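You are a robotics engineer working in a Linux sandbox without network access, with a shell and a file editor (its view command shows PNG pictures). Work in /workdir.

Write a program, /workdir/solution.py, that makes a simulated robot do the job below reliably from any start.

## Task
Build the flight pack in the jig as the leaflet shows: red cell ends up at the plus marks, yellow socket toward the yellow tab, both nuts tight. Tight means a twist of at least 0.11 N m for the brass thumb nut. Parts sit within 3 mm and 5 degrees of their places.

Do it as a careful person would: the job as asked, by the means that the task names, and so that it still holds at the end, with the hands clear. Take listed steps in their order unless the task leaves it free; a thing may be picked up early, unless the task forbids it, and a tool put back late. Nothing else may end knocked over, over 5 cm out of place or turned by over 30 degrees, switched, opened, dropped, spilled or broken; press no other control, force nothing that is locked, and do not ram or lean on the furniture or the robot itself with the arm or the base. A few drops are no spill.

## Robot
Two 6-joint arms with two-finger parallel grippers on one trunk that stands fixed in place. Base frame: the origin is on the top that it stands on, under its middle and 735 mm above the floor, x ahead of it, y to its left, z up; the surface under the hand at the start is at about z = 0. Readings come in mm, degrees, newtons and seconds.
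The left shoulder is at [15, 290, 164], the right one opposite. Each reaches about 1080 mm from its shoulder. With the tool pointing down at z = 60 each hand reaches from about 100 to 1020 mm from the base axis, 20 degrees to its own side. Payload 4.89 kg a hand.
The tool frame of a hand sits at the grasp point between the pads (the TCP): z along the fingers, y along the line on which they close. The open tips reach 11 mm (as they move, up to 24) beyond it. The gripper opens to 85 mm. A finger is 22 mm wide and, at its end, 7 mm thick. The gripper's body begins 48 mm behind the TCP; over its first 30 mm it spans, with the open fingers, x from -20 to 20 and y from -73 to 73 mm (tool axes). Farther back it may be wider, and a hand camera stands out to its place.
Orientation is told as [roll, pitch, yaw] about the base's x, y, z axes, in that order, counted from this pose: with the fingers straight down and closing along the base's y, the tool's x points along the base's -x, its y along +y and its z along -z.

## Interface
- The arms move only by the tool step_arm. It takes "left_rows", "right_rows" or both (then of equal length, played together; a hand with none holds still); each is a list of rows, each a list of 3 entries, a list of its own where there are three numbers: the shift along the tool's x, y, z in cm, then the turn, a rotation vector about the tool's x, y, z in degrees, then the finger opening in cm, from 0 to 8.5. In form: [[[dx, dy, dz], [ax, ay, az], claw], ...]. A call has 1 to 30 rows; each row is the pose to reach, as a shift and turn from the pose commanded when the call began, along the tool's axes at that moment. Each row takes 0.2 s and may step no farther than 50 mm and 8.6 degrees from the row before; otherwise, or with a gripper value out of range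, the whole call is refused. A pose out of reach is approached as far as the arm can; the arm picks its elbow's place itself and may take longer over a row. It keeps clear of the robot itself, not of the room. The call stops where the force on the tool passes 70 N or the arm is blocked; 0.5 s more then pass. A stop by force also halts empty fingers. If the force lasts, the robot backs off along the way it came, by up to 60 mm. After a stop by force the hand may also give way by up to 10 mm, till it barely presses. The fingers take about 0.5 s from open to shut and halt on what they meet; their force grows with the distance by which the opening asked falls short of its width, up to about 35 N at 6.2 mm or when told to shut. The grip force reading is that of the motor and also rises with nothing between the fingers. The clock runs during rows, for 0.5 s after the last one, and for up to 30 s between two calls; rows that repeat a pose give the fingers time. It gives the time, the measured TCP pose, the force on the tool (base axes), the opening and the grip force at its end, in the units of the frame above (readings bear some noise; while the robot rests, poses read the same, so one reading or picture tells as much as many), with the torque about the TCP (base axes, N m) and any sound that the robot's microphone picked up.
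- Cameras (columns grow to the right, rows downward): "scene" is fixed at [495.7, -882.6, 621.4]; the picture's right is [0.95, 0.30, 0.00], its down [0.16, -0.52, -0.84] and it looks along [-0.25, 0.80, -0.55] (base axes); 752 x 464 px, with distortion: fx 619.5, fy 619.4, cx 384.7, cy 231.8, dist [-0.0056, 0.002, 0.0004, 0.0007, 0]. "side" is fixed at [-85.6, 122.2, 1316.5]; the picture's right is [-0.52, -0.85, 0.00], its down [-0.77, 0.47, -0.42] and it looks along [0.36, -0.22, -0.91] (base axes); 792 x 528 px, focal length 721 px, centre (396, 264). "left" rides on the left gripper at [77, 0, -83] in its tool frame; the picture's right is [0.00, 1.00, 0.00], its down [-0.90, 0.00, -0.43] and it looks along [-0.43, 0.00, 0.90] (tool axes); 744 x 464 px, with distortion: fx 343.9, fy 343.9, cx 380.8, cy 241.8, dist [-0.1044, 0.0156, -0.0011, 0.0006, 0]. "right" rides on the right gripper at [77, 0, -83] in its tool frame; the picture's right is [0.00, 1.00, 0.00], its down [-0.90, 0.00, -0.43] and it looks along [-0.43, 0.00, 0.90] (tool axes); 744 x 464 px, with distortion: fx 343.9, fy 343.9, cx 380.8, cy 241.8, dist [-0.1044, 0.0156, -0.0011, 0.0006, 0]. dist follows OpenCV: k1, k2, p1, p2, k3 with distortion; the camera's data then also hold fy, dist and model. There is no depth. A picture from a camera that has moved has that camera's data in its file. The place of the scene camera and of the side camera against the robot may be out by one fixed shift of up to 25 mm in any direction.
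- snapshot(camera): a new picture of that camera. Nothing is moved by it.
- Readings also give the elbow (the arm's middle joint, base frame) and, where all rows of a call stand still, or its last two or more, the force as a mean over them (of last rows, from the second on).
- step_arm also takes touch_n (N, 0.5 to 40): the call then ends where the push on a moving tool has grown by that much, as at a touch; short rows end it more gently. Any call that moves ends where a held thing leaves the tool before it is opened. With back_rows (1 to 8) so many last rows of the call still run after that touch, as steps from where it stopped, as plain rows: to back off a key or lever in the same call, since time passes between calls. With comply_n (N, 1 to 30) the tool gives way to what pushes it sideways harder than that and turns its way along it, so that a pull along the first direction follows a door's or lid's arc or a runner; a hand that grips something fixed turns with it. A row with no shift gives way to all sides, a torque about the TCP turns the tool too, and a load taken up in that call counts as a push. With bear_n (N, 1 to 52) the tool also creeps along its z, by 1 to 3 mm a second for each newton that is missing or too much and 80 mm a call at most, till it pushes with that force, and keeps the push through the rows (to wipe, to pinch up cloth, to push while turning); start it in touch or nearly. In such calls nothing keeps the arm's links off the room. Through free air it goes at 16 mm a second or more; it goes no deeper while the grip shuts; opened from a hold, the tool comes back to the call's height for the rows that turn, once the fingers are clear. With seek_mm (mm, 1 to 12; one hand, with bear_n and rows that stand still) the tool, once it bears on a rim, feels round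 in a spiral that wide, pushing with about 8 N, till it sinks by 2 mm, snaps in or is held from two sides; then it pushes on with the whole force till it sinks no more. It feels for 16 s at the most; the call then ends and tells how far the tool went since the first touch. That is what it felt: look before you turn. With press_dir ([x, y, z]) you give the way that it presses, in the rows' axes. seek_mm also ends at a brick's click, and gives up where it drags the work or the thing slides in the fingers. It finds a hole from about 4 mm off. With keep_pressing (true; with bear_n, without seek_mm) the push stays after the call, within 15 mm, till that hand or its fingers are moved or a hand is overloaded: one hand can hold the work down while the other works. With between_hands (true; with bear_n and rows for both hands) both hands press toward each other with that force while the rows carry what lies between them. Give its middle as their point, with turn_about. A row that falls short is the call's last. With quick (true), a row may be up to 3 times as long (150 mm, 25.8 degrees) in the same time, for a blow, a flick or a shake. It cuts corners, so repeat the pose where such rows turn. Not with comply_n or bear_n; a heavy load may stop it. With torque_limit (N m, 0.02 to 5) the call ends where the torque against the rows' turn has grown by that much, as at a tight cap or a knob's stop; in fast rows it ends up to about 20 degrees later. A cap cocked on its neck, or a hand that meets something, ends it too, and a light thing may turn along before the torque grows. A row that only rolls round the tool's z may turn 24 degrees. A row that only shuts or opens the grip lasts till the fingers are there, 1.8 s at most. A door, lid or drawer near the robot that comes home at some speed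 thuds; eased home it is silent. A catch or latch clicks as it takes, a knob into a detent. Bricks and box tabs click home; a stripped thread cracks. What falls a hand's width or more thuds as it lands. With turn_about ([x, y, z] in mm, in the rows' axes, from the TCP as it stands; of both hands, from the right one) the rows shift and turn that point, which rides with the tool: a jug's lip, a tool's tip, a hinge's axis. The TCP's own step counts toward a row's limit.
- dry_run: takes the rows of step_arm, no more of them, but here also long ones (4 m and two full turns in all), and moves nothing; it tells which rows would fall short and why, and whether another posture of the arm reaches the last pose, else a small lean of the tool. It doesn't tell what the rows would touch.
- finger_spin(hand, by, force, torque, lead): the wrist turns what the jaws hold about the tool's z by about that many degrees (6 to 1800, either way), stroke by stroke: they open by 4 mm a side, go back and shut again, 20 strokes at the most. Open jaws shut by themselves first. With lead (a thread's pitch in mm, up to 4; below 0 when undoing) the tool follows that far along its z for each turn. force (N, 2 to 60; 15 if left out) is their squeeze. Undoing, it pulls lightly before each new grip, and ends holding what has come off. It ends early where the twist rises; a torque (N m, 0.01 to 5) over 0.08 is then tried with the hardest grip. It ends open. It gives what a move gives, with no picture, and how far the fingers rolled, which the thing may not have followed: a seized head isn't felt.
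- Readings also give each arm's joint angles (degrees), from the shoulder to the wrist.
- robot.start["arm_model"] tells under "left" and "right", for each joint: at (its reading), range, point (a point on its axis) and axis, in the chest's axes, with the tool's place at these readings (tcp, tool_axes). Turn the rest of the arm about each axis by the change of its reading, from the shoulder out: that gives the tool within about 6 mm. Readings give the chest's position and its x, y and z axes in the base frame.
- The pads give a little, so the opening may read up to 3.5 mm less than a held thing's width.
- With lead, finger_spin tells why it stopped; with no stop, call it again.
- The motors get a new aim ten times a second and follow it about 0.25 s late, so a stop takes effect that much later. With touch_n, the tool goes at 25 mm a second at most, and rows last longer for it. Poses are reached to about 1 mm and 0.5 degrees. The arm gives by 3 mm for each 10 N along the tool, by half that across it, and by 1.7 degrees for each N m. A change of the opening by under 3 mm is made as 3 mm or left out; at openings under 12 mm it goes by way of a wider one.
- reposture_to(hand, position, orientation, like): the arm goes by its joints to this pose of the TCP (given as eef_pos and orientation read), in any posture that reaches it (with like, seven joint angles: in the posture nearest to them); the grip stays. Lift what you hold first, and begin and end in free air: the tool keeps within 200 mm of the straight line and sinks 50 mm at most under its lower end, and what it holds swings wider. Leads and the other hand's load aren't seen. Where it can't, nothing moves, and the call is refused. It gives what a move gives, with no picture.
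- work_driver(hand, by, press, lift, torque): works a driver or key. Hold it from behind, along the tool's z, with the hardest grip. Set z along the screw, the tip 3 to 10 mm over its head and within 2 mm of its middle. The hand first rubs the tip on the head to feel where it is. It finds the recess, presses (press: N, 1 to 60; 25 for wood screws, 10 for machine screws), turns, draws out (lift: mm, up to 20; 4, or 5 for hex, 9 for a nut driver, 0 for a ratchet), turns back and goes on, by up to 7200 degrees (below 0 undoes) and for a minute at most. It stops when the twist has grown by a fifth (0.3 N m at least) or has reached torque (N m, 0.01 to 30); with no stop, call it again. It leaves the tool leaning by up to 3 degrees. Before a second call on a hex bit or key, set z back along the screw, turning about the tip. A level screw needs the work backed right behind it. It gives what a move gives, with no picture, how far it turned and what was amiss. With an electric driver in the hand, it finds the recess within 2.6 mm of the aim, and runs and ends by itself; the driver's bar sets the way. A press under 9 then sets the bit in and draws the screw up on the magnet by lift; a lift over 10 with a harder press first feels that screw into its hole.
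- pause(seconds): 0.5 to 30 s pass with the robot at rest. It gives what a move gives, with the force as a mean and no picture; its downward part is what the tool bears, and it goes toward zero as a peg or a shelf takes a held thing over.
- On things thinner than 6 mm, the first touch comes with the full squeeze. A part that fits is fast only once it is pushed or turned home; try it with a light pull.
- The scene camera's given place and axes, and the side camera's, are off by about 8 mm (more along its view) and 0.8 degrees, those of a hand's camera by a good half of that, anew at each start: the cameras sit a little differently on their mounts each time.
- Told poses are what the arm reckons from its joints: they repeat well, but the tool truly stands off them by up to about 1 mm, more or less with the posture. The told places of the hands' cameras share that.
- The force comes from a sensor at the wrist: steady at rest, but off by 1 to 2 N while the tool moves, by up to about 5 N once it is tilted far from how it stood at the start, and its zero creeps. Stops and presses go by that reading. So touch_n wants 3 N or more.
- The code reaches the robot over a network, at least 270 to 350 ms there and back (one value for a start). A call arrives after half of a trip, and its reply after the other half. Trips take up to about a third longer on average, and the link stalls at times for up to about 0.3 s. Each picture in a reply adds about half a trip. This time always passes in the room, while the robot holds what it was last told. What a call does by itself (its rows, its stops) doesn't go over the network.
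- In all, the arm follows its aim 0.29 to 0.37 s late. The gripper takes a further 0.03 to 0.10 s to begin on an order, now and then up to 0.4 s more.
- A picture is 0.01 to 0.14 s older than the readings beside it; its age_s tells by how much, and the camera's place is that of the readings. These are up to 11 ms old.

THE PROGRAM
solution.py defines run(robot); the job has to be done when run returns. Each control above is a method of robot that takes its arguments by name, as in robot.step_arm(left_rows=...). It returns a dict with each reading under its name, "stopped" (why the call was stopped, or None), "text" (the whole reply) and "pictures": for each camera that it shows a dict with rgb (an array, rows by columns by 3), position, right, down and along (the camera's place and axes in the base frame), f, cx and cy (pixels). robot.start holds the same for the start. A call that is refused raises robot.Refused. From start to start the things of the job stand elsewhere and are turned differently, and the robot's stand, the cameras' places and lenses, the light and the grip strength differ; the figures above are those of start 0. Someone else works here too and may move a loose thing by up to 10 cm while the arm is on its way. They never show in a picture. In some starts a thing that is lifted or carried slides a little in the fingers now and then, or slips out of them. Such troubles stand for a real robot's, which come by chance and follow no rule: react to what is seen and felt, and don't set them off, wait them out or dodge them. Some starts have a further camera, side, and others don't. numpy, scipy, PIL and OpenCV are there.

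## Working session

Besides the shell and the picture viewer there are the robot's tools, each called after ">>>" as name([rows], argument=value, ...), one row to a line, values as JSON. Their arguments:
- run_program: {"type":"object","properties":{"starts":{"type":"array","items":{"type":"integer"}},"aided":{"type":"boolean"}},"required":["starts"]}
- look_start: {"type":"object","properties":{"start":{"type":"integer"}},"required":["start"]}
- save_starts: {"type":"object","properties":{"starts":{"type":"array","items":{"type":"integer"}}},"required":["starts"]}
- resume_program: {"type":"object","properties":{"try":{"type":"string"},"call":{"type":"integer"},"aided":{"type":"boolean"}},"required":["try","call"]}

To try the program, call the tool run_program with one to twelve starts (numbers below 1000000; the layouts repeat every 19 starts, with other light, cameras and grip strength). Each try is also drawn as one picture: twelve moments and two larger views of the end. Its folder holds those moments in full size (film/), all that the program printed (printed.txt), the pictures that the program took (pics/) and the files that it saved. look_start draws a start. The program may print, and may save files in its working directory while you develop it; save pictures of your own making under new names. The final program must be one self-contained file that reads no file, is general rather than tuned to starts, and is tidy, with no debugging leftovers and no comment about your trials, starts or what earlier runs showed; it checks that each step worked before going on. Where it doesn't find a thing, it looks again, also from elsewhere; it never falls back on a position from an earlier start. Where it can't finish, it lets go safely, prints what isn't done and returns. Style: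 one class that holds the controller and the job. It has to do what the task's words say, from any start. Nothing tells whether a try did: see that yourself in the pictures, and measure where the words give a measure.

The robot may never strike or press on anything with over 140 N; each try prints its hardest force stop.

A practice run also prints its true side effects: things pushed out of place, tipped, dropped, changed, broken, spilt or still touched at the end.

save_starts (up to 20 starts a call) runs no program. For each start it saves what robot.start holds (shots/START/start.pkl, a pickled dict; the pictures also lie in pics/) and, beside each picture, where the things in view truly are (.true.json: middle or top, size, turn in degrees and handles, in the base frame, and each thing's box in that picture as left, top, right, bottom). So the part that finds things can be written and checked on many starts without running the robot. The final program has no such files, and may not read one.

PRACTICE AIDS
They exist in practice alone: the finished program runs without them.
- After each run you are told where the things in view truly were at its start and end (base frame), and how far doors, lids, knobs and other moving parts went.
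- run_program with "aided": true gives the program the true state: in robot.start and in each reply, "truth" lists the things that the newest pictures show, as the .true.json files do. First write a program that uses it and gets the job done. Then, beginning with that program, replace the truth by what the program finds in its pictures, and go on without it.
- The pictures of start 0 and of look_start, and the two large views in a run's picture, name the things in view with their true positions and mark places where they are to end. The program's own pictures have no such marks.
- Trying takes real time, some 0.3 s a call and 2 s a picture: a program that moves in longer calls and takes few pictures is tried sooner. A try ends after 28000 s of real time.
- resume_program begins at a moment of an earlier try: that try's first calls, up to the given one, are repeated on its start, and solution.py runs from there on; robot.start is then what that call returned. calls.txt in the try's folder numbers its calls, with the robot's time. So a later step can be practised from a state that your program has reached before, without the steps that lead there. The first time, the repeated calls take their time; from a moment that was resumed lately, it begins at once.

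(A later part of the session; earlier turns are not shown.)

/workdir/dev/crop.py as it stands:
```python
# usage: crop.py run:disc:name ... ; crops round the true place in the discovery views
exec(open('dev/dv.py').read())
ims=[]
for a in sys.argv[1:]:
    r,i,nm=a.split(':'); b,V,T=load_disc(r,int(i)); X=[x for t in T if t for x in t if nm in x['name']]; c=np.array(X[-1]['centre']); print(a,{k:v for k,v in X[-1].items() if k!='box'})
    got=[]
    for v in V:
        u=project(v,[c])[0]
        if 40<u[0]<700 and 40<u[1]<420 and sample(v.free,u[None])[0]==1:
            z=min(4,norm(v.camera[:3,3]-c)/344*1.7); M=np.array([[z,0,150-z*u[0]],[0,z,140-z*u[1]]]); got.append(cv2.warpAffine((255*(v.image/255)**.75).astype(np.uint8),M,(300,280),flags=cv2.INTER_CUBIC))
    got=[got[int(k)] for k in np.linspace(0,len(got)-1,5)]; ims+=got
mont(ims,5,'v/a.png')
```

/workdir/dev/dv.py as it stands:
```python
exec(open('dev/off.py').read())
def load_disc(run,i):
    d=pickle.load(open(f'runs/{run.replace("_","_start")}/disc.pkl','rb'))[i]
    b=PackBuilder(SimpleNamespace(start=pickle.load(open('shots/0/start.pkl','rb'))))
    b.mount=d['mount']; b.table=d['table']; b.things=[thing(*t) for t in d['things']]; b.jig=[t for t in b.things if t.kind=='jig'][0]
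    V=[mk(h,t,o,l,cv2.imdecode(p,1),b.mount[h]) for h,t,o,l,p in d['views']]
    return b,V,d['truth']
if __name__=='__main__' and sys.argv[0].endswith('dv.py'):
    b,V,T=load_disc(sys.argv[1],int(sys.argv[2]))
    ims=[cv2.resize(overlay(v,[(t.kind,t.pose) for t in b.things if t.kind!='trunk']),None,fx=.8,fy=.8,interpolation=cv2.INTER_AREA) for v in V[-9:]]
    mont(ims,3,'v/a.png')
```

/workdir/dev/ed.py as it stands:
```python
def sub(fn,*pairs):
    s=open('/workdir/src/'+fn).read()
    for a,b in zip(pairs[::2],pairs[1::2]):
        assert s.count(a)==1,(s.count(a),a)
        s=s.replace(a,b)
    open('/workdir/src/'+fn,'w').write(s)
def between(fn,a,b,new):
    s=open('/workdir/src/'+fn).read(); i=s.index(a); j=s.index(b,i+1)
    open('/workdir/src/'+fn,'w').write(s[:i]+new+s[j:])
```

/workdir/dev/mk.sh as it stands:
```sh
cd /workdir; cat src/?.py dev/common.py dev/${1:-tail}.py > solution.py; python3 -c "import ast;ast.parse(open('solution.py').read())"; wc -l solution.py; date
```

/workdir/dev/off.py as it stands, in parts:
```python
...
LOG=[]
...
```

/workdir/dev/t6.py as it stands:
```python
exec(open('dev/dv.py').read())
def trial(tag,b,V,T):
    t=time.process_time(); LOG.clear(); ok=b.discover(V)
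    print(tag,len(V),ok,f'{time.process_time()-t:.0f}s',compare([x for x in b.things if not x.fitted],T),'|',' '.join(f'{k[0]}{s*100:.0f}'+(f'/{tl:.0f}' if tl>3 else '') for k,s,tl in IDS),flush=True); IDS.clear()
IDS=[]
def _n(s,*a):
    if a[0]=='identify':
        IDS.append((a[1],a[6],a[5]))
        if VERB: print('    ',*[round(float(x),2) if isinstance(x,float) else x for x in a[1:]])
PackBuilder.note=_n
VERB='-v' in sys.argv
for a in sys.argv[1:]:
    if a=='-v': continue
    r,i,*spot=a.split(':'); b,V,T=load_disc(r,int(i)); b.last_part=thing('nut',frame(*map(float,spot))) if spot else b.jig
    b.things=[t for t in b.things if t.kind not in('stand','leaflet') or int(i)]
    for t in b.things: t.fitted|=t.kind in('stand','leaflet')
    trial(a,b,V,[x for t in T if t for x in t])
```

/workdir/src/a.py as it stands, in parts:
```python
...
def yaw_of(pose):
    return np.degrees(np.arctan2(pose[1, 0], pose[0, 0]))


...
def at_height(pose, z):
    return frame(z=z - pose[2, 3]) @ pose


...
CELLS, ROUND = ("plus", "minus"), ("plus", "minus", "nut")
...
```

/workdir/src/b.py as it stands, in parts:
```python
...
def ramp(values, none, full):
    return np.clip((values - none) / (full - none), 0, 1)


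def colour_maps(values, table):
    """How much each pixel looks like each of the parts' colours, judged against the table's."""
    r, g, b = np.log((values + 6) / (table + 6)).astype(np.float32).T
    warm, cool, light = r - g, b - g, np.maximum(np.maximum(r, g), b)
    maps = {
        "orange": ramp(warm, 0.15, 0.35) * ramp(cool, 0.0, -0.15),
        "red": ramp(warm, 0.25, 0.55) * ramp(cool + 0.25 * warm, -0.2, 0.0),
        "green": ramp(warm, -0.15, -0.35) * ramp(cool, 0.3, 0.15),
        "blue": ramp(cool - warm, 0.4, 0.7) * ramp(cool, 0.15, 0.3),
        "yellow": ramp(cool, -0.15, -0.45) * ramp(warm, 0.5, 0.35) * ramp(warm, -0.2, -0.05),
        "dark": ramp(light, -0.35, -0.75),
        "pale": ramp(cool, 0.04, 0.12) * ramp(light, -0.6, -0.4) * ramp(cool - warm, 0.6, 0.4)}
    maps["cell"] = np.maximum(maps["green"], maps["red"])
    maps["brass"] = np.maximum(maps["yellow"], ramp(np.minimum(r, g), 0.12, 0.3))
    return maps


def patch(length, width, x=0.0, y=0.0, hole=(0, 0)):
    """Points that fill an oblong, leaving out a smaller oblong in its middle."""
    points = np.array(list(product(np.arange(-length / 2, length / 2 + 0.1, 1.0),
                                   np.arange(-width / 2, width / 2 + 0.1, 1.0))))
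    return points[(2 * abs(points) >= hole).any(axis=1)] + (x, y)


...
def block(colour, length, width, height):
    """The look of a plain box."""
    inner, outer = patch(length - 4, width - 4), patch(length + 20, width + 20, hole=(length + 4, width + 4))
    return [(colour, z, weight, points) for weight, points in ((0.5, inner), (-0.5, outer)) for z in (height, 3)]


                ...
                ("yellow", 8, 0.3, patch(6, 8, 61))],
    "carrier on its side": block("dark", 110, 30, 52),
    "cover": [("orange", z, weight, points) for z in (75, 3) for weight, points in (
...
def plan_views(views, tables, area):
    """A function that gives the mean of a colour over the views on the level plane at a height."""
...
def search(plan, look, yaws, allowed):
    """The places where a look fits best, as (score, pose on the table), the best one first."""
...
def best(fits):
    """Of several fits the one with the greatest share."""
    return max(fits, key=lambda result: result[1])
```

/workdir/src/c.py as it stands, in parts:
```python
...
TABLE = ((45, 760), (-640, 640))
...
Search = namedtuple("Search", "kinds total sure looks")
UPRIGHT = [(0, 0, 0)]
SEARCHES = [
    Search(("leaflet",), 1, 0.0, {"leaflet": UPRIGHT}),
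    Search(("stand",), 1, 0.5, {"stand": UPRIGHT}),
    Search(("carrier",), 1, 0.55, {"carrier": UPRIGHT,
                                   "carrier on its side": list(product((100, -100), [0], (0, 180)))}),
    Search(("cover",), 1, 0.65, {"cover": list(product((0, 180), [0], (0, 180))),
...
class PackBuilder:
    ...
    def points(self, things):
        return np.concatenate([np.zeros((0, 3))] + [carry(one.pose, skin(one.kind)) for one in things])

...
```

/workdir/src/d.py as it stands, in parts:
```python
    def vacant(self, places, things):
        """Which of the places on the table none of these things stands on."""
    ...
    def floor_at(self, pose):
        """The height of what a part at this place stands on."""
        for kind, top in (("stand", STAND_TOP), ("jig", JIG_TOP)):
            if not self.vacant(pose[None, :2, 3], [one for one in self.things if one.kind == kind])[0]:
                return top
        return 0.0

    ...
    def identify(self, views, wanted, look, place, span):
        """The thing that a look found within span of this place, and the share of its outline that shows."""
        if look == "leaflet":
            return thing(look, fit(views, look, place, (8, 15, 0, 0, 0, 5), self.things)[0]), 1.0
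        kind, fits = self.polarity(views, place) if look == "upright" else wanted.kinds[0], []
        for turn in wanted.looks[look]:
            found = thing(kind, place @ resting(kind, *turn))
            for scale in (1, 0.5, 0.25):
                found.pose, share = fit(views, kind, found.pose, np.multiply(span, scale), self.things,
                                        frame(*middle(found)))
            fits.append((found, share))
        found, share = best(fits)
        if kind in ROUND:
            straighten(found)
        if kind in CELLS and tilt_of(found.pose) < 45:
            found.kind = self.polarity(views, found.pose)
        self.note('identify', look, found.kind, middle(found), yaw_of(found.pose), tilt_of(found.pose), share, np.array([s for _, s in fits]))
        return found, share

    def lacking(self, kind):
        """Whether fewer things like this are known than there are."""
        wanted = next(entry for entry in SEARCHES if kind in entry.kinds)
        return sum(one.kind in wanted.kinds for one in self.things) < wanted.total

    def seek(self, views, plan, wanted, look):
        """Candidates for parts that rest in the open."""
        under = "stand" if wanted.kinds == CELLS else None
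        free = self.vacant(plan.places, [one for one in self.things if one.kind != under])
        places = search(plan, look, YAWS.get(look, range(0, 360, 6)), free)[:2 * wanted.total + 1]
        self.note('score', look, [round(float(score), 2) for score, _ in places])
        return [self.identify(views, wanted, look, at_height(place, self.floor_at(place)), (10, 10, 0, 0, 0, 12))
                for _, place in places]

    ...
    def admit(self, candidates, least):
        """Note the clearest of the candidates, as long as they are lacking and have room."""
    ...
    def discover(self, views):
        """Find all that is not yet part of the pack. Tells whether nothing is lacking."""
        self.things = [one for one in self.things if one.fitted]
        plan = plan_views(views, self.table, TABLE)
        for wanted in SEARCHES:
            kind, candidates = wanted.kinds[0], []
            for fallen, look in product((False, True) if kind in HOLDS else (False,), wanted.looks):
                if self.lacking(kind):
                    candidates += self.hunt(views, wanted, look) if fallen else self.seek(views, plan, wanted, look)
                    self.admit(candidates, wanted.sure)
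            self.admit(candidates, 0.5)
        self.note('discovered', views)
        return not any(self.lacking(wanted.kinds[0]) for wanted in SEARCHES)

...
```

View /workdir/v/a.png

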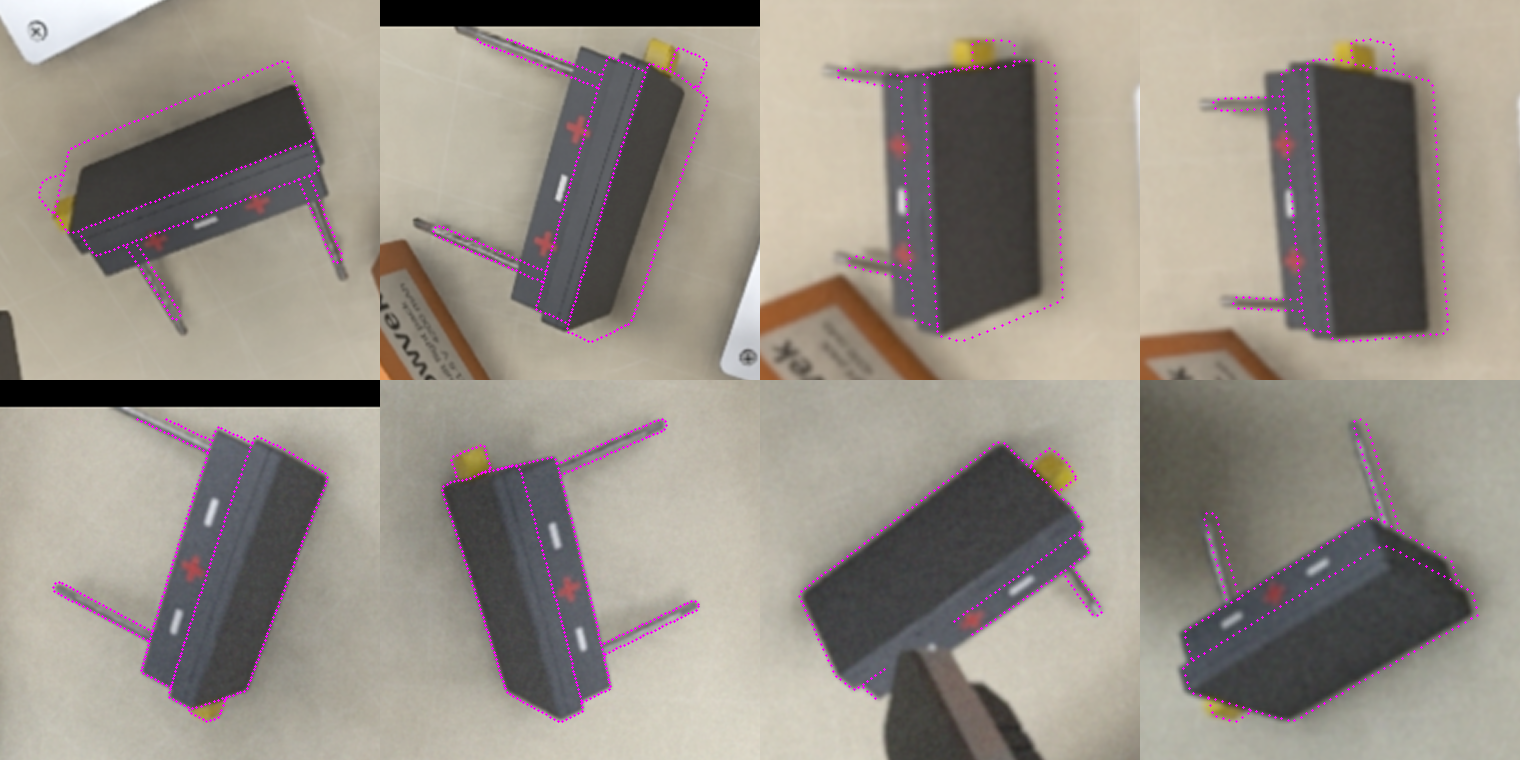

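```bash
cd /workdir && python3 - <<'E'
exec(open('dev/ed.py').read())
sub('b.py','''    "carrier on its side": block("dark", 110, 30, 52),''','''    "carrier on its side": block("dark", 110, 30, 52) + [("yellow", 28, 0.6, patch(6, 30, 61))],''')
sub('c.py','''    Search(("carrier",), 1, 0.55, {"carrier": UPRIGHT,
                                   "carrier on its side": list(product((100, -100), [0], (0, 180)))}),''','''    Search(("carrier",), 1, 0.55, {"carrier": UPRIGHT, "carrier on its side": [(100, 0, 0), (-100, 0, 0)]}),''')
E
cat > dev/t7.py <<'E'
exec(open('dev/dv.py').read())
ims=[]
for a in sys.argv[1:]:
    r,i=a.split(':'); b,V,T=load_disc(r,int(i)); b.things=[t for t in b.things if t.fitted]
    plan=plan_views(V,b.table,TABLE); w=SEARCHES[2]
    print([(round(float(s),2),p[:2,3],round(yaw_of(p))) for s,p in search(plan,'carrier on its side',range(0,360,6),1)[:3]])
    c=b.seek(V,plan,w,'carrier on its side'); print(LOG[-3:]); f,s=best(c)
    ims.append(np.dstack([plan('dark',52),plan('dark',3),plan('yellow',28)]).transpose(1,0,2)[::-1,::-1]*255)
cv2.imwrite('v/a.png',cv2.resize(np.concatenate(ims).astype(np.uint8)[...,::-1],None,fx=2.5,fy=2.5))
E
python3 dev/t7.py 022_0:2 022_3:1
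```

```text
[(0.8, array([ 321., -259.]), 180), (0.5, array([  57., -478.]), 90), (0.49, array([  57., -505.]), 90)]
['identify carrier on its side carrier [ 320.31 -262.22   26.04] 176.83 100.0 0.45 [0.31 0.45]', 'identify carrier on its side carrier [  62.63 -479.11   26.04] 99.72 100.0 0.13 [0.07 0.13]', 'identify carrier on its side carrier [  67.43 -511.18   26.  ] 80.16 100.0 0.11 [0.11 0.11]']
[(0.76, array([ 168., -205.]), -66), (0.45, array([ 468., -442.]), -174), (0.45, array([ 459., -478.]), 150)]
['identify carrier on its side carrier [ 161.29 -209.57   26.  ] -64.34 100.0 0.65 [0.65 0.33]', 'identify carrier on its side carrier [ 465.18 -445.5    26.04] -172.6 100.0 0.15 [0.14 0.15]', 'identify carrier on its side carrier [ 450.85 -480.94   26.04] 156.09 100.0 0.16 [0.13 0.16]']
```

View /workdir/v/a.png

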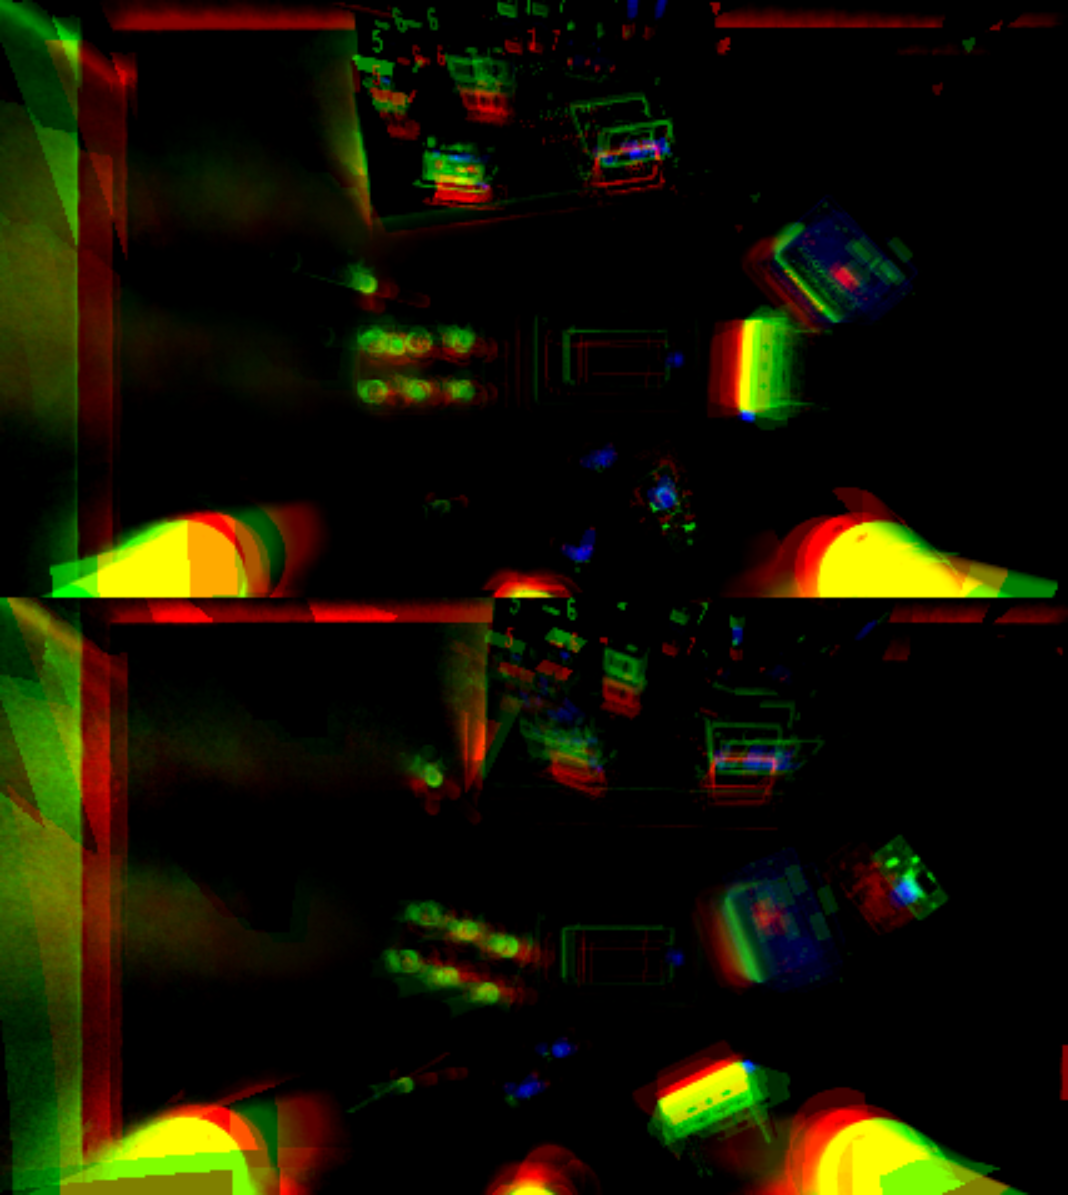

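```bash
cd /workdir && python3 - <<'E'
exec(open('dev/ed.py').read())
sub('d.py','''        return [self.identify(views, wanted, look, at_height(place, self.floor_at(place)), (10, 10, 0, 0, 0, 12))
                for _, place in places]''','''        span = 10 if wanted.kinds[0] in ROUND else 16
        return [self.identify(views, wanted, look, at_height(place, self.floor_at(place)), (span, span, 0, 0, 0, 12))
                for _, place in places]''')
E
ls runs/*/disc.pkl | tr '\n' ' '
(python3 dev/t6.py 022_0:2 022_3:1 021_11:0 021_13:0 021_14:0 021_17:0 021_18:0 020_12:0 020_15:0 > /tmp/o1 2>&1 &
python3 dev/t6.py 020_16:0 019_10:0 019_3:0 019_6:0 019_8:0 019_9:0 022_0:0 022_2:0 022_4:0 > /tmp/o2 2>&1; wait); cut -c1-230 /tmp/o1 /tmp/o2
```

```text
runs/015_start0/disc.pkl runs/015_start1/disc.pkl runs/015_start11/disc.pkl runs/016_start7/disc.pkl runs/017_start11/disc.pkl runs/017_start2/disc.pkl runs/017_start4/disc.pkl runs/017_start5/disc.pkl runs/017_start7/disc.pkl runs/019_start10/disc.pkl runs/019_start11/disc.pkl runs/019_start3/disc.pkl runs/019_start6/disc.pkl runs/019_start8/disc.pkl runs/019_start9/disc.pkl runs/020_start11/disc.pkl runs/020_start12/disc.pkl runs/020_start13/disc.pkl runs/020_start14/disc.pkl runs/020_start15/disc.pkl runs/020_start16/disc.pkl runs/021_start11/disc.pkl runs/021_start13/disc.pkl runs/021_start14/disc.pkl runs/021_start17/disc.pkl runs/021_start18/disc.pkl runs/022_start0/disc.pkl runs/022_start2/disc.pkl runs/022_start3/disc.pkl runs/022_start4/disc.pkl 
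Still running in the background as job /tmp/bash_jobs.1000/21a886a01b4c (pid 7828).
```

```bash
cut -c1-250 /tmp/o1 /tmp/o2
```

```text
022_0:2 10 True 41s carr:2/-1 cove:1/-1 boar:0/0 plus:1 plus:1 minu:1 minu:1 minu:1 plus:1 nut:1 nut:1 | c22 c12 c14 c75/100 c14/100 c16/100 c81 c42 b86 u92 u81 u94 u87 u82 u82 n73 n78
022_3:1 12 True 57s carr:1/-0 cove:1/-1 boar:1/-0 plus:1 plus:1 plus:1 minu:1 minu:1 minu:2 nut:1 nut:1 | c21 c28 c26 c65/100 c13/100 c18/100 c68 c45/180 b73 b31 u87 u58 u71 u72 u65 u69 u31 u24 l25/90 l26/90 l17/90 u69/5 u72 u72 u29/32 n74 n76 n0
021_11:0 18 True 53s carr:1/1 cove:1/-0 boar:1/0 plus:0 minu:1 minu:1 minu:1 minu:1!POL plus:1 nut:1 nut:0 | s61 c64 c24 c23 c80 c59/180 b77 u82 u74 u74 u71 u31 u29 u27 l83/90 l81/90 l28/90 n86 n82
021_13:0 18 True 58s carr:0/-1 cove:1/0 boar:1/1 plus:0 plus:1 minu:1 plus:0 minu:1 minu:1 nut:0 nut:0 | s61 c75 c16 c18 c76 c46 b79 u85 u73 u79 u72 u76 u71 n83 n86
021_14:0 18 True 51s carr:1/-0 cove:1/1 boar:0/-0 plus:1 plus:1 plus:0 minu:1 minu:1 minu:1 nut:1 nut:0 | s59 c72 c22 c18 c71 c42 b76 b56 u81 u67 u82 u90 u72 u72 n83 n84
021_17:0 18 True 68s carr:1/0 cove:0/-0 boar:1/0 plus:1 plus:0 minu:1 minu:1 minu:1 plus:1 nut:0 nut:1 | s61 c74 c13 c20 c86 c47 b82 u70 u83 u79 u68 u65 u29 u34 l87/90 l15/90 l21/90 n87 n85
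021_18:0 18 True 65s carr:1/0 cove:1/-0 boar:1/0 plus:0 plus:1 minu:1 minu:1 plus:0 minu:1 nut:0 nut:0 | s60 c64 c23 c24 c76 c52/180 b72 u79 u76 u69 u72 u70 u68 u25 n79 n79
020_12:0 18 True 62s carr:0/0 cove:1/0 boar:1/1 plus:1 minu:1 minu:1 minu:1 plus:1 plus:1 nut:0 nut:1 | s72 c80 c24 c26 c95 c91 b82 b52 u92 u76 u78 u77 u25 u27 u23 l89/90 l87/90 l30/90 n92 n91
020_15:0 18 True 79s carr:1/1 cove:1/0 boar:0/-0 plus:1 plus:0 plus:0 minu:1 minu:1 minu:1 nut:1 nut:1 | s60 c77 c18 c25 c77 c41 b76 b13/180 b12/180 u80 u86 u89 u74 u74 u70 u26 u26 n92 n90 n41/90
020_16:0 18 False 142s cove:1/0 boar:12/180 plus:1 plus:1 plus:1 minu:1 minu:1 minu:1 nut:1 nut:0 | s54 c23 c25 c24 c22/100 c26/100 c18/100 c15/76 c24/63 c22/47 c24/46 c20/133 c18/128 c20/125 c26/132 c78 c78 b64 b52 b9 b73/179 b45/17 b47/156 b55/3 u7
019_10:0 18 True 72s carr:1/0 cove:0/-0 boar:0/0 plus:1 plus:1 plus:0 minu:1 minu:2 minu:1 nut:0 nut:1 | s63 c74 c27 c20 c81 c53/180 b80 b59 u87 u69 u89 u69 u60 u80 u28 n81 n87 n49/90
019_3:0 18 True 81s carr:1/-0 cove:1/-0 boar:1/-0 plus:0 plus:0 plus:1 minu:1 minu:1 minu:1 nut:1 nut:1 | s61 c68 c26 c28 c73 c50/180 b68 b40 b28/108 b27/56 b27/76 b30/103 u64 u78 u77 u69 u72 u69 u22 u21 n82 n79
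019_6:0 18 True 73s carr:1/0 cove:0/-0 boar:1/0 plus:0 plus:0 plus:1 minu:1 minu:2 minu:1 nut:1 nut:1 | s61 c74 c11 c17 c84 c48 b78 b59 u85 u90 u80 u72 u69 u73 u18 n84 n84
019_8:0 18 True 152s carr:1/-0 cove:2/0 boar:0/0 minu:1 plus:0 plus:0 plus:0 minu:1 minu:2 nut:1 nut:1 | s53 c55 c30 c19 c75 c44 b62 b40 b60/177 b35/158 b50/8 b34/150 u64 u63 u67 u58 u62 u69 u26 l24/90 l18/90 l23/90 u61/5 u58 u60 u27/25 n63 n67 n63 n
019_9:0 18 True 101s carr:1/0 cove:1/0 boar:0/0 minu:1 plus:1 plus:1 minu:1 minu:1 plus:1 nut:0 nut:1 | s60 c66 c10 c16 c84 c60/180 b81 u71 u72 u79 u78 u73 u69 u29 n72 n71 n70 n74 n55/5 n64/89
022_0:0 18 True 70s carr:1/-0 cove:0/-1 boar:1/0 plus:1 minu:1 plus:1 plus:1 minu:1 minu:1 nut:1 nut:1 | s59 c67 c11 c21 c73 c28 b82 u77 u82 u76 u77 u74 u73 u32 n91 n87
022_2:0 18 True 65s carr:0/-0 cove:0/-0 boar:1/1 plus:0 plus:1 minu:2 minu:1 plus:1 minu:2 nut:1 nut:1 | s64 c70 c36 c20 c85 c53 b71 b55 u85 u95 u93 u78 u74 u87 u38 n85 n81
022_4:0 18 True 59s carr:1/1 cove:0/-0 boar:0/0 plus:0 plus:1 plus:1 minu:2 minu:1 minu:1 nut:1 nut:1 | s66 c75 c20 c17 c89 c58/180 b85 u93 u93 u91 u80 u74 u78 u31 n92 n91
```

```bash
cd /workdir && grep -E "discovered|score|identify" runs/020_start16/log.txt | head -30 | cut -c1-220; python3 dev/t6.py -v 020_16:0 | cut -c1-200; python3 dev/crop.py 020_16:0:carrier 020_16:0:board
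```

```text
41 97s score [('leaflet', 1.02), ('leaflet', 0.57), ('leaflet', 0.5)]
41 97s score [('stand', 0.72)]
41 97s identify stand stand [221.03 212.98  -0.  ] 119.02 0.54
41 97s score [('carrier', 0.48), ('carrier', 0.47), ('carrier', 0.47)]
41 97s identify carrier carrier [ 110.77 -402.31    0.  ] 77.27 0.22
41 97s identify carrier carrier [ 350.03 -612.56    0.  ] -179.86 0.2
41 97s identify carrier carrier [ 617.56 -609.44    0.  ] 171.58 0.21
41 97s score [('cover', 0.87), ('cover', 0.67)]
41 97s identify cover cover [ 447.35 -185.23    0.  ] 135.18 0.78
41 97s identify cover cover [ 440.46 -178.45    0.  ] -44.52 0.4
41 97s score [('board', 1.07), ('board', 0.73), ('board', 0.36)]
41 97s identify board board [441.62 -36.7    0.  ] 173.91 0.64
41 97s identify board board [413.89 -33.62   0.  ] -6.38 0.53
41 97s identify board board [140.47 -84.69   0.  ] 35.79 0.08
41 97s score [('upright', 0.82), ('upright', 0.82), ('upright', 0.8), ('upright', 0.79), ('upright', 0.78), ('upright', 0.74), ('lying', 0.57), ('lying', 0.47), ('lying', 0.41)]
41 97s identify upright plus [222.38 272.51   5.  ] -0.0 0.73
41 97s identify upright plus [243.73 378.67   0.  ] 0.0 0.65
41 97s identify upright plus [303.28 351.2   -0.  ] -0.0 0.73
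41 97s identify upright minus [272.71 181.06   5.  ] 0.0 0.64
41 97s identify upright minus [220.72 152.33   5.  ] -0.0 0.63
41 97s identify upright minus [195.6  197.21   5.  ] 0.0 0.64
41 97s identify lying plus [250.83 339.52  10.5 ] 76.86 0.23
41 97s identify lying plus [302.18 340.76  10.5 ] 94.4 0.29
41 97s identify lying plus [222.25 274.88  10.5 ] 135.17 0.14
41 97s score [('nut', 1.0), ('nut', 0.96)]
41 97s identify nut nut [151.6  -76.42   0.  ] 0.0 0.75
41 97s identify nut nut [229.95  47.28   0.  ] 0.0 0.74
41 97s discovered 0 leaflet(539,-15,1) stand(221,213,119) cover(447,-185,135) board(442,-37,174) plus(303,351,-0) plus(222,273,-0) plus(244,379,0) minus(273,181,0) minus(196,197,0) minus(221,152,-0) nut(152,-76,0) nut(23
58 158s score [('leaflet', 1.02), ('leaflet', 0.56), ('leaflet', 0.47)]
58 158s score [('stand', 0.75)]
     stand stand [221.11 212.99   7.12] -60.98 0.0 0.54 [0.54]
     carrier carrier [ 106.87 -416.17   17.13] 90.57 0.0 0.23 [0.23]
     carrier carrier [ 343.13 -624.74   17.13] 179.54 0.0 0.25 [0.25]
     carrier carrier [ 619.54 -615.04   17.13] 167.02 0.0 0.24 [0.24]
     carrier on its side carrier [ 42.85 501.19  26.04] 93.18 100.0 0.22 [0.16 0.22]
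     carrier on its side carrier [ 46.83 397.63  26.04] 93.71 100.0 0.26 [0.24 0.26]
     carrier on its side carrier [ 89.26 461.46  26.04] 138.41 100.0 0.18 [0.15 0.18]
     carrier carrier [ 288.9  -108.67   30.92] -59.18 76.19 0.15 [0.15]
     carrier carrier [ 272.39 -150.4    22.72] -161.01 62.85 0.24 [0.24]
     carrier carrier [ 274.08 -143.43   28.53] -164.87 47.48 0.22 [0.22]
     carrier carrier [ 270.   -149.15   29.8 ] 22.07 46.05 0.24 [0.24]
     carrier on its side carrier [476.64  -0.33 -11.43] -154.38 133.29 0.2 [0.14 0.2 ]
     carrier on its side carrier [377.65  -9.87  22.04] -22.51 127.99 0.18 [0.18 0.17]
     carrier on its side carrier [394.01  -8.1   45.12] -46.0 125.15 0.2 [0.18 0.2 ]
     carrier on its side carrier [471.49 -51.   -30.36] 160.28 132.0 0.26 [0.26 0.26]
     cover cover [ 447.43 -185.2    37.66] 135.17 0.0 0.78 [0.78 0.73 0.54 0.54]
     cover cover [ 447.43 -185.2    37.66] 135.17 0.0 0.78 [0.73 0.78 0.54 0.54]
     board board [440.41 -36.31   2.05] 173.88 0.0 0.64 [0.64 0.31 0.32]
     board board [415.08 -34.01   2.05] -6.37 0.0 0.52 [0.52 0.24 0.27]
     board board [136.36 -87.02   2.05] 35.4 0.0 0.09 [0.09 0.08 0.05]
     board board [442.35 -35.74   1.75] -6.1 178.72 0.73 [0.68 0.73 0.73]
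     board board [440.54 -35.16   1.21] 172.98 16.58 0.45 [0.45 0.39 0.41]
     board board [433.62 -33.87  10.68] 174.55 155.7 0.47 [0.41 0.47 0.46]
     board board [414.71 -32.77   4.22] -6.26 3.47 0.55 [0.55 0.34 0.54]
     upright plus [222.41 272.27  41.16] -57.15 0.0 0.73 [0.73]
     upright plus [243.32 380.61  36.16] -18.62 0.0 0.68 [0.68]
     upright plus [303.36 351.27  36.16] -122.13 0.0 0.74 [0.74]
     upright minus [272.76 181.97  37.97] -148.13 0.0 0.59 [0.59]
     upright minus [219.7  152.96  37.97] 12.25 0.0 0.6 [0.6]
     upright minus [194.61 197.75  37.97] -77.55 0.0 0.62 [0.62]
     lying plus [238.45 403.78  10.8 ] 102.22 90.0 0.28 [0.28]
     lying minus [296.16 376.38  10.88] -73.73 90.0 0.28 [0.28]
     lying plus [202.45 295.5   10.8 ] 132.93 90.0 0.12 [0.12]
     lying plus [243.92 372.05  10.8 ] -80.56 90.0 0.17 [0.17]
     upright minus [270.2  190.35  22.48] -74.86 18.19 0.27 [0.27]
     upright minus [273.18 181.55  39.09] -153.7 0.0 0.65 [0.65]
     upright minus [275.21 184.11  30.14] -59.75 25.24 0.26 [0.26]
     upright minus [216.07 156.47  26.39] -44.35 9.29 0.28 [0.28]
     lying minus [219.63 153.08  48.02] -25.83 0.0 0.42 [0.42]
     lying minus [219.5  153.3   48.76] -36.74 0.0 0.41 [0.41]
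     lying minus [219.57 153.04  38.07] -9.18 0.0 0.62 [0.62]
     lying minus [219.36 153.29  47.72] -35.37 0.0 0.44 [0.44]
     nut nut [151.6  -76.46   9.12] -60.08 0.0 0.75 [0.75 0.39 0.43 0.34 0.35 0.39 0.41]
     nut nut [229.96  47.28   9.12] -29.24 0.0 0.74 [0.74 0.39 0.37 0.39 0.38 0.42 0.44]
020_16:0 18 False 135s cove:1/0 boar:12/180 plus:1 plus:1 plus:1 minu:1 minu:1 minu:1 nut:1 nut:0 | s54 c23 c25 c24 c22/100 c26/100 c18/100 c15/76 c24/63 c22/47 c24/46 c20/133 c18/128 c20/125 c26/132 
020_16:0:carrier {'name': 'black cell carrier', 'centre': [258.0, -175.0, 49.0], 'size': [121.0, 55.0, 98.0], 'yaw': -127.0, 'tilt': 0, 'foot_top_z': [0.0, 98.0]}
020_16:0:board {'name': 'green contact board', 'centre': [442.0, -36.0, 8.0], 'size': [100.0, 46.0, 16.0], 'yaw': 174.0, 'tilt': 0, 'foot_top_z': [0.0, 16.0]}
```

View /workdir/v/a.png

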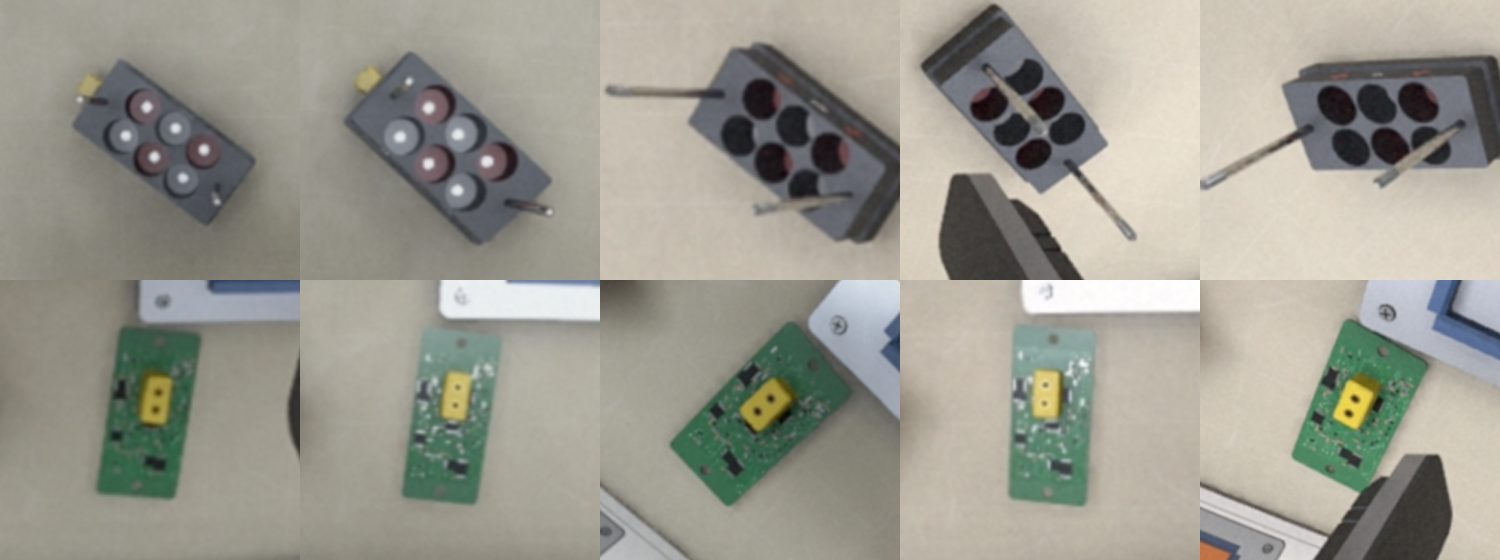

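```bash
cd /workdir && cat > dev/t8.py <<'E'
exec(open('dev/dv.py').read())
old=colour_maps
def new(values,table):
    m=old(values,table)
    r, g, b = np.log((values + 6) / (table + 6)).astype(np.float32).T
    m['dark']=ramp(np.maximum(r,g),-0.25,-0.6)*ramp(b-r,0.75,0.45)
    return m
for a in sys.argv[1:]:
    r,i=a.split(':'); b,V,T=load_disc(r,int(i)); T=[x for t in T if t for x in t]; out=[]
    free=b.vacant(plan_views(V,b.table,TABLE).places,[t for t in b.things if t.kind in('jig','stand','leaflet','trunk')])
    for colour_maps in (old,new):
        plan=plan_views(V,b.table,TABLE)
        for k in ('carrier','cover'):
            x=[x for x in T if k in x['name']][-1]; look=k if x['tilt']<5 else k+' on its side'
            S=search(plan,look,range(0,360,6),free)[:4]
            out.append(k[:3]+' '+' '.join(f"{s:.2f}{'*' if norm(p[:2,3]-x['centre'][:2])<(16 if x['tilt']<5 else 50) and abs((yaw_of(p)-x['yaw']+180)%360-180)<15 else ''}" for s,p in S))
    print(a,' | '.join(out),flush=True)
E
(python3 dev/t8.py 022_0:2 022_3:1 021_11:0 021_13:0 021_14:0 021_17:0 021_18:0 020_12:0 020_15:0 015_1:0 017_5:0 > /tmp/o1 2>&1 &
python3 dev/t8.py 020_16:0 019_10:0 019_3:0 019_6:0 019_8:0 019_9:0 022_0:0 022_2:0 022_4:0 017_7:0 > /tmp/o2 2>&1; wait); cut -c1-230 /tmp/o1 /tmp/o2
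```

```text
022_0:2 car 0.80* 0.50 0.49 0.49 | cov 0.79* 0.49 | car 0.79* 0.50 0.49 0.47 | cov 0.80* 0.50
022_3:1 car 0.76* 0.45 0.45 0.44 | cov 0.88* 0.59 | car 0.73* 0.47 0.46 0.45 | cov 0.88* 0.59 0.38
021_11:0 car 0.68* 0.45 0.45 0.44 | cov 0.90* 0.62 | car 0.79* 0.50 0.46 0.44 | cov 0.90* 0.63
021_13:0 car 0.71* 0.44 0.44 0.43 | cov 0.83* 0.58 | car 0.83* 0.49 0.44 0.43 | cov 0.83* 0.59
021_14:0 car 0.71* 0.48 0.47 0.45 | cov 0.75* 0.48 | car 0.90* 0.48 0.46 0.46 | cov 0.76* 0.48
021_17:0 car 0.72* 0.47 0.45 0.41 | cov 0.84* 0.55 | car 0.88* 0.45 0.44 0.43 | cov 0.84* 0.55
021_18:0 car 0.73* 0.49 0.47 0.46 | cov 0.88* 0.63 | car 0.82* 0.49 0.47 0.47 | cov 0.89* 0.63 0.37
020_12:0 car 0.60* 0.46 0.45 0.42 | cov 0.92* 0.75 | car 0.77* 0.48 0.45 0.45 | cov 0.93* 0.75
020_15:0 car 0.70* 0.55 0.52 0.48 | cov 0.81* 0.54 | car 0.81* 0.64 0.50 0.48 | cov 0.82* 0.54
015_1:0 car 0.51* 0.45 0.44 0.44 | cov 0.85* 0.61 | car 0.73* 0.46 0.44 0.44 | cov 0.86* 0.62
017_5:0 car 0.51* 0.49 0.49 0.48 | cov 0.94* 0.67 | car 0.64* 0.50 0.49 0.47 | cov 0.95* 0.68
020_16:0 car 0.48 0.47 0.47 0.46* | cov 0.87* 0.67 | car 0.65* 0.50 0.49 0.48 | cov 0.87* 0.67
019_10:0 car 0.70* 0.51 0.45 0.38 | cov 0.90* 0.63 | car 0.92* 0.47 0.45 0.43 | cov 0.90* 0.63 0.37 0.36
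019_3:0 car 0.59* 0.46 0.46 0.44 | cov 0.87* 0.57 | car 0.75* 0.47 0.44 0.43 | cov 0.88* 0.58 0.38 0.36
019_6:0 car 0.72* 0.48 0.47 0.47 | cov 0.92* 0.71 | car 0.91* 0.53 0.52 0.52 | cov 0.92* 0.71
019_8:0 car 0.53* 0.50 0.43 0.42 | cov 0.82* 0.57 | car 0.69* 0.47 0.45 0.44 | cov 0.83* 0.58
019_9:0 car 0.68* 0.47 0.47 0.45 | cov 0.86* 0.63 | car 0.82* 0.50 0.47 0.47 | cov 0.87* 0.64
022_0:0 car 0.71* 0.46 0.45 0.44 | cov 0.77* 0.47 | car 0.90* 0.56 0.48 0.44 | cov 0.78* 0.47
022_2:0 car 0.73* 0.49 0.48 0.48 | cov 0.86* 0.67 | car 0.87* 0.56 0.55 0.48 | cov 0.87* 0.67
022_4:0 car 0.70* 0.46 0.44 0.44 | cov 0.87* 0.69 | car 0.83* 0.45 0.44 0.44 | cov 0.88* 0.69
017_7:0 car 0.64* 0.52 0.51 0.50 | cov 0.85* 0.62 | car 0.75* 0.53 0.50 0.49 | cov 0.86* 0.62
```

```bash
cd /workdir && python3 - <<'E'
exec(open('dev/ed.py').read())
sub('b.py','''        "dark": ramp(light, -0.35, -0.75),''','''        "dark": ramp(np.maximum(r, g), -0.25, -0.6) * ramp(cool - warm, 0.75, 0.45),''')
sub('d.py','''            fits.append((found, share))
''','''            fits.append((found, share if self.points([found])[:, 2].min() > -4 else 0.0))
''',
'''[:2 * wanted.total + 1]''','''[:2 * wanted.total + 2]''',
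'''        """Find all that is not yet part of the pack. Tells whether nothing is lacking."""
''','''        """Find all that is not yet part of the pack. Tells whether nothing is lacking.

        The part that was handled last may lie anyhow, so it takes more to be sure of its kind.
        """
''',
'''self.admit(candidates, wanted.sure)''','''self.admit(candidates, wanted.sure if self.last_part.kind in wanted.kinds else 0.5)''')
E
sed -i "s/b.last_part=thing('nut',frame(\*map(float,spot))) if spot else b.jig/b.last_part=thing(spot[0],frame(*map(float,spot[1:]))) if spot else b.jig/" dev/t6.py
grep -E "DROP|discovered" runs/022_start2/log.txt | cut -c1-150; (python3 dev/t6.py 020_16:0 019_8:0 022_0:2:carrier:315:-120 > /tmp/o1 2>&1 &
python3 dev/t6.py -v 022_2:9:cover:315:-100 > /tmp/o2 2>&1; wait); cut -c1-230 /tmp/o1 /tmp/o2; python3 dev/crop.py 022_2:9:cover
```

```text
51 99s discovered 0 carrier(247,-119,7) cover(548,-292,173) board(227,-224,71) plus(221,408,-119) plus(473,412,-106) minus(208,240,18) minus(217,291,2
63 157s DROP carrier [ 247.2 -118.3  159.8]
89 205s discovered 1 carrier(247,-118,7) cover(548,-292,173) board(227,-223,70) plus(473,412,-108) minus(208,240,15) plus(276,280,-165) minus(266,229,
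107 271s discovered 2 carrier(247,-118,7) cover(548,-292,173) board(227,-223,70) plus(220,407,-140) plus(473,412,-145) plus(276,280,-169) minus(207,24
187 471s DROP plus [220.6 408.5 205.5]
208 515s discovered 3 cover(548,-292,173) board(227,-223,71) minus(259,490,-115,z10,tilt90) minus(208,240,98) minus(217,291,101) minus(266,229,176) nu
283 709s DROP minus [312.  224.9 213.8]
304 742s discovered 4 cover(548,-292,173) board(227,-223,70) plus(296,168,54,z11,tilt90) minus(208,239,26) nut(275,35,20) nut(319,-50,99)
359 900s DROP minus [391.   25.8 153.2]
393 959s discovered 5 cover(548,-292,173) board(227,-223,71) nut(275,35,24) nut(319,-50,53)
411 1025s discovered 6 cover(548,-292,173) board(227,-223,70) nut(275,35,-47) nut(319,-50,44)
429 1092s discovered 7 cover(548,-292,173) board(227,-223,70) nut(275,35,40) nut(319,-50,47)
450 1170s DROP board [ 321.9 -106.8  155.1]
486 1239s discovered 8 cover(548,-292,173) board(299,-122,3) nut(276,35,-6) nut(320,-49,-151)
522 1334s DROP cover [380.8  49.  185.1]
542 1374s discovered 9 nut(275,35,-37) nut(320,-50,-139)
560 1440s discovered 10 cover(380,49,90,z24) nut(275,35,-28) nut(319,-50,-110)
579 1509s DROP nut [274.2  36.2 159.5]
613 1570s discovered 11 nut(276,35,-45) nut(319,-50,108)
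657 1832s DROP nut [370.5  -3.2 159.1]
693 1902s discovered 12 nut(381,-85,67,z8,tilt90)
745 2026s discovered 13 nut(379,-121,174)
806 2149s discovered 14 nut(381,-119,-5)
870 2750s discovered 15 nut(380,6,19,z99)
922 3380s discovered 16 nut(380,6,-72,z99)
973 3983s discovered 17 nut(380,6,-13,z99)
020_16:0 18 True 75s carr:0/0 cove:1/0 boar:1/-0 plus:1 plus:1 plus:1 minu:1 minu:1 minu:1 nut:1 nut:0 | s54 c68 c16 c25 c22 c78 c78 b64 b52 b9 b9 u73 u68 u74 u59 u60 u62 n75 n74
019_8:0 18 True 72s carr:1/-0 cove:2/0 boar:0/0 minu:1 plus:0 plus:0 plus:0 minu:1 minu:1 nut:1 nut:1 | s53 c55 c17 c17 c18 c75 c44 b62 b40 u64 u63 u67 u58 u62 u69 u26 n63 n67
022_0:2:carrier:315:-120 10 True 52s carr:2/-1 cove:1/-1 boar:0/0 plus:1 plus:1 minu:1 minu:1 minu:1 plus:1 nut:1 nut:1 | c22 c15 c12 c14 c75/100 c13/100 c13/100 c14/100 c81 c42 b86 u92 u81 u94 u87 u82 u82 n73 n78
     cover cover [380.32  48.01 136.05] 89.34 3.47 0.38 [0.38 0.37 0.35 0.34]
     cover cover [380.15  49.12 135.04] 89.89 178.98 0.43 [0.36 0.29 0.34 0.43]
     cover cover [378.51  49.28  62.13] -90.14 1.92 0.81 [0.81 0.78 0.56 0.48]
     cover cover [381.08  44.61 139.68] -91.7 76.37 0.34 [0.34 0.32 0.31 0.28]
     nut nut [275.3   35.36   9.12] -37.02 0.0 0.87 [0.87 0.45 0.48 0.47 0.53 0.51 0.49]
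     nut nut [319.53 -49.79   9.12] -134.19 0.0 0.84 [0.84 0.5  0.51 0.51 0.48 0.51 0.5 ]
022_2:9:cover:315:-100 8 True 55s cove:2/-0 nut:1 nut:1 | c38/3 c43/179 c81 c34/76 n87 n84
022_2:9:cover {'name': 'orange pack cover', 'centre': [380.0, 50.0, 62.0], 'size': [110.0, 55.0, 75.0], 'yaw': -90.0, 'tilt': 0, 'foot_top_z': [24.0, 99.0]}
```

View /workdir/v/a.png

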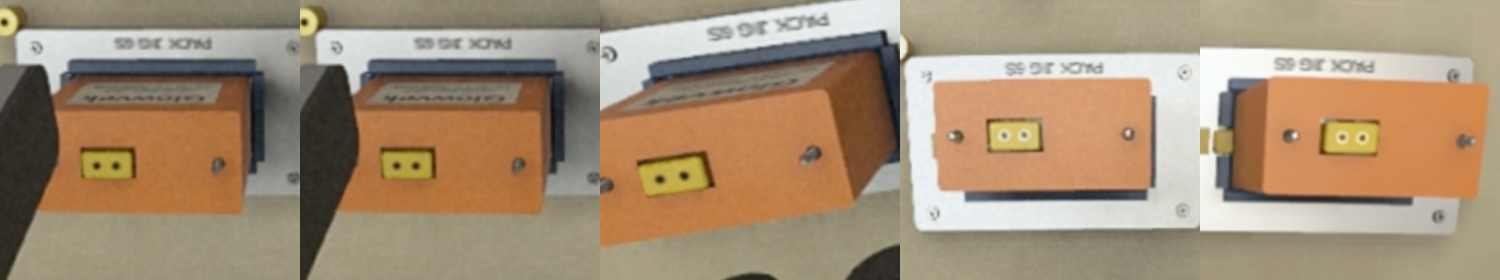

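```bash
cd /workdir && sh dev/mk.sh chaos
```

```text
1565 solution.py
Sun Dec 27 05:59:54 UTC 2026
```

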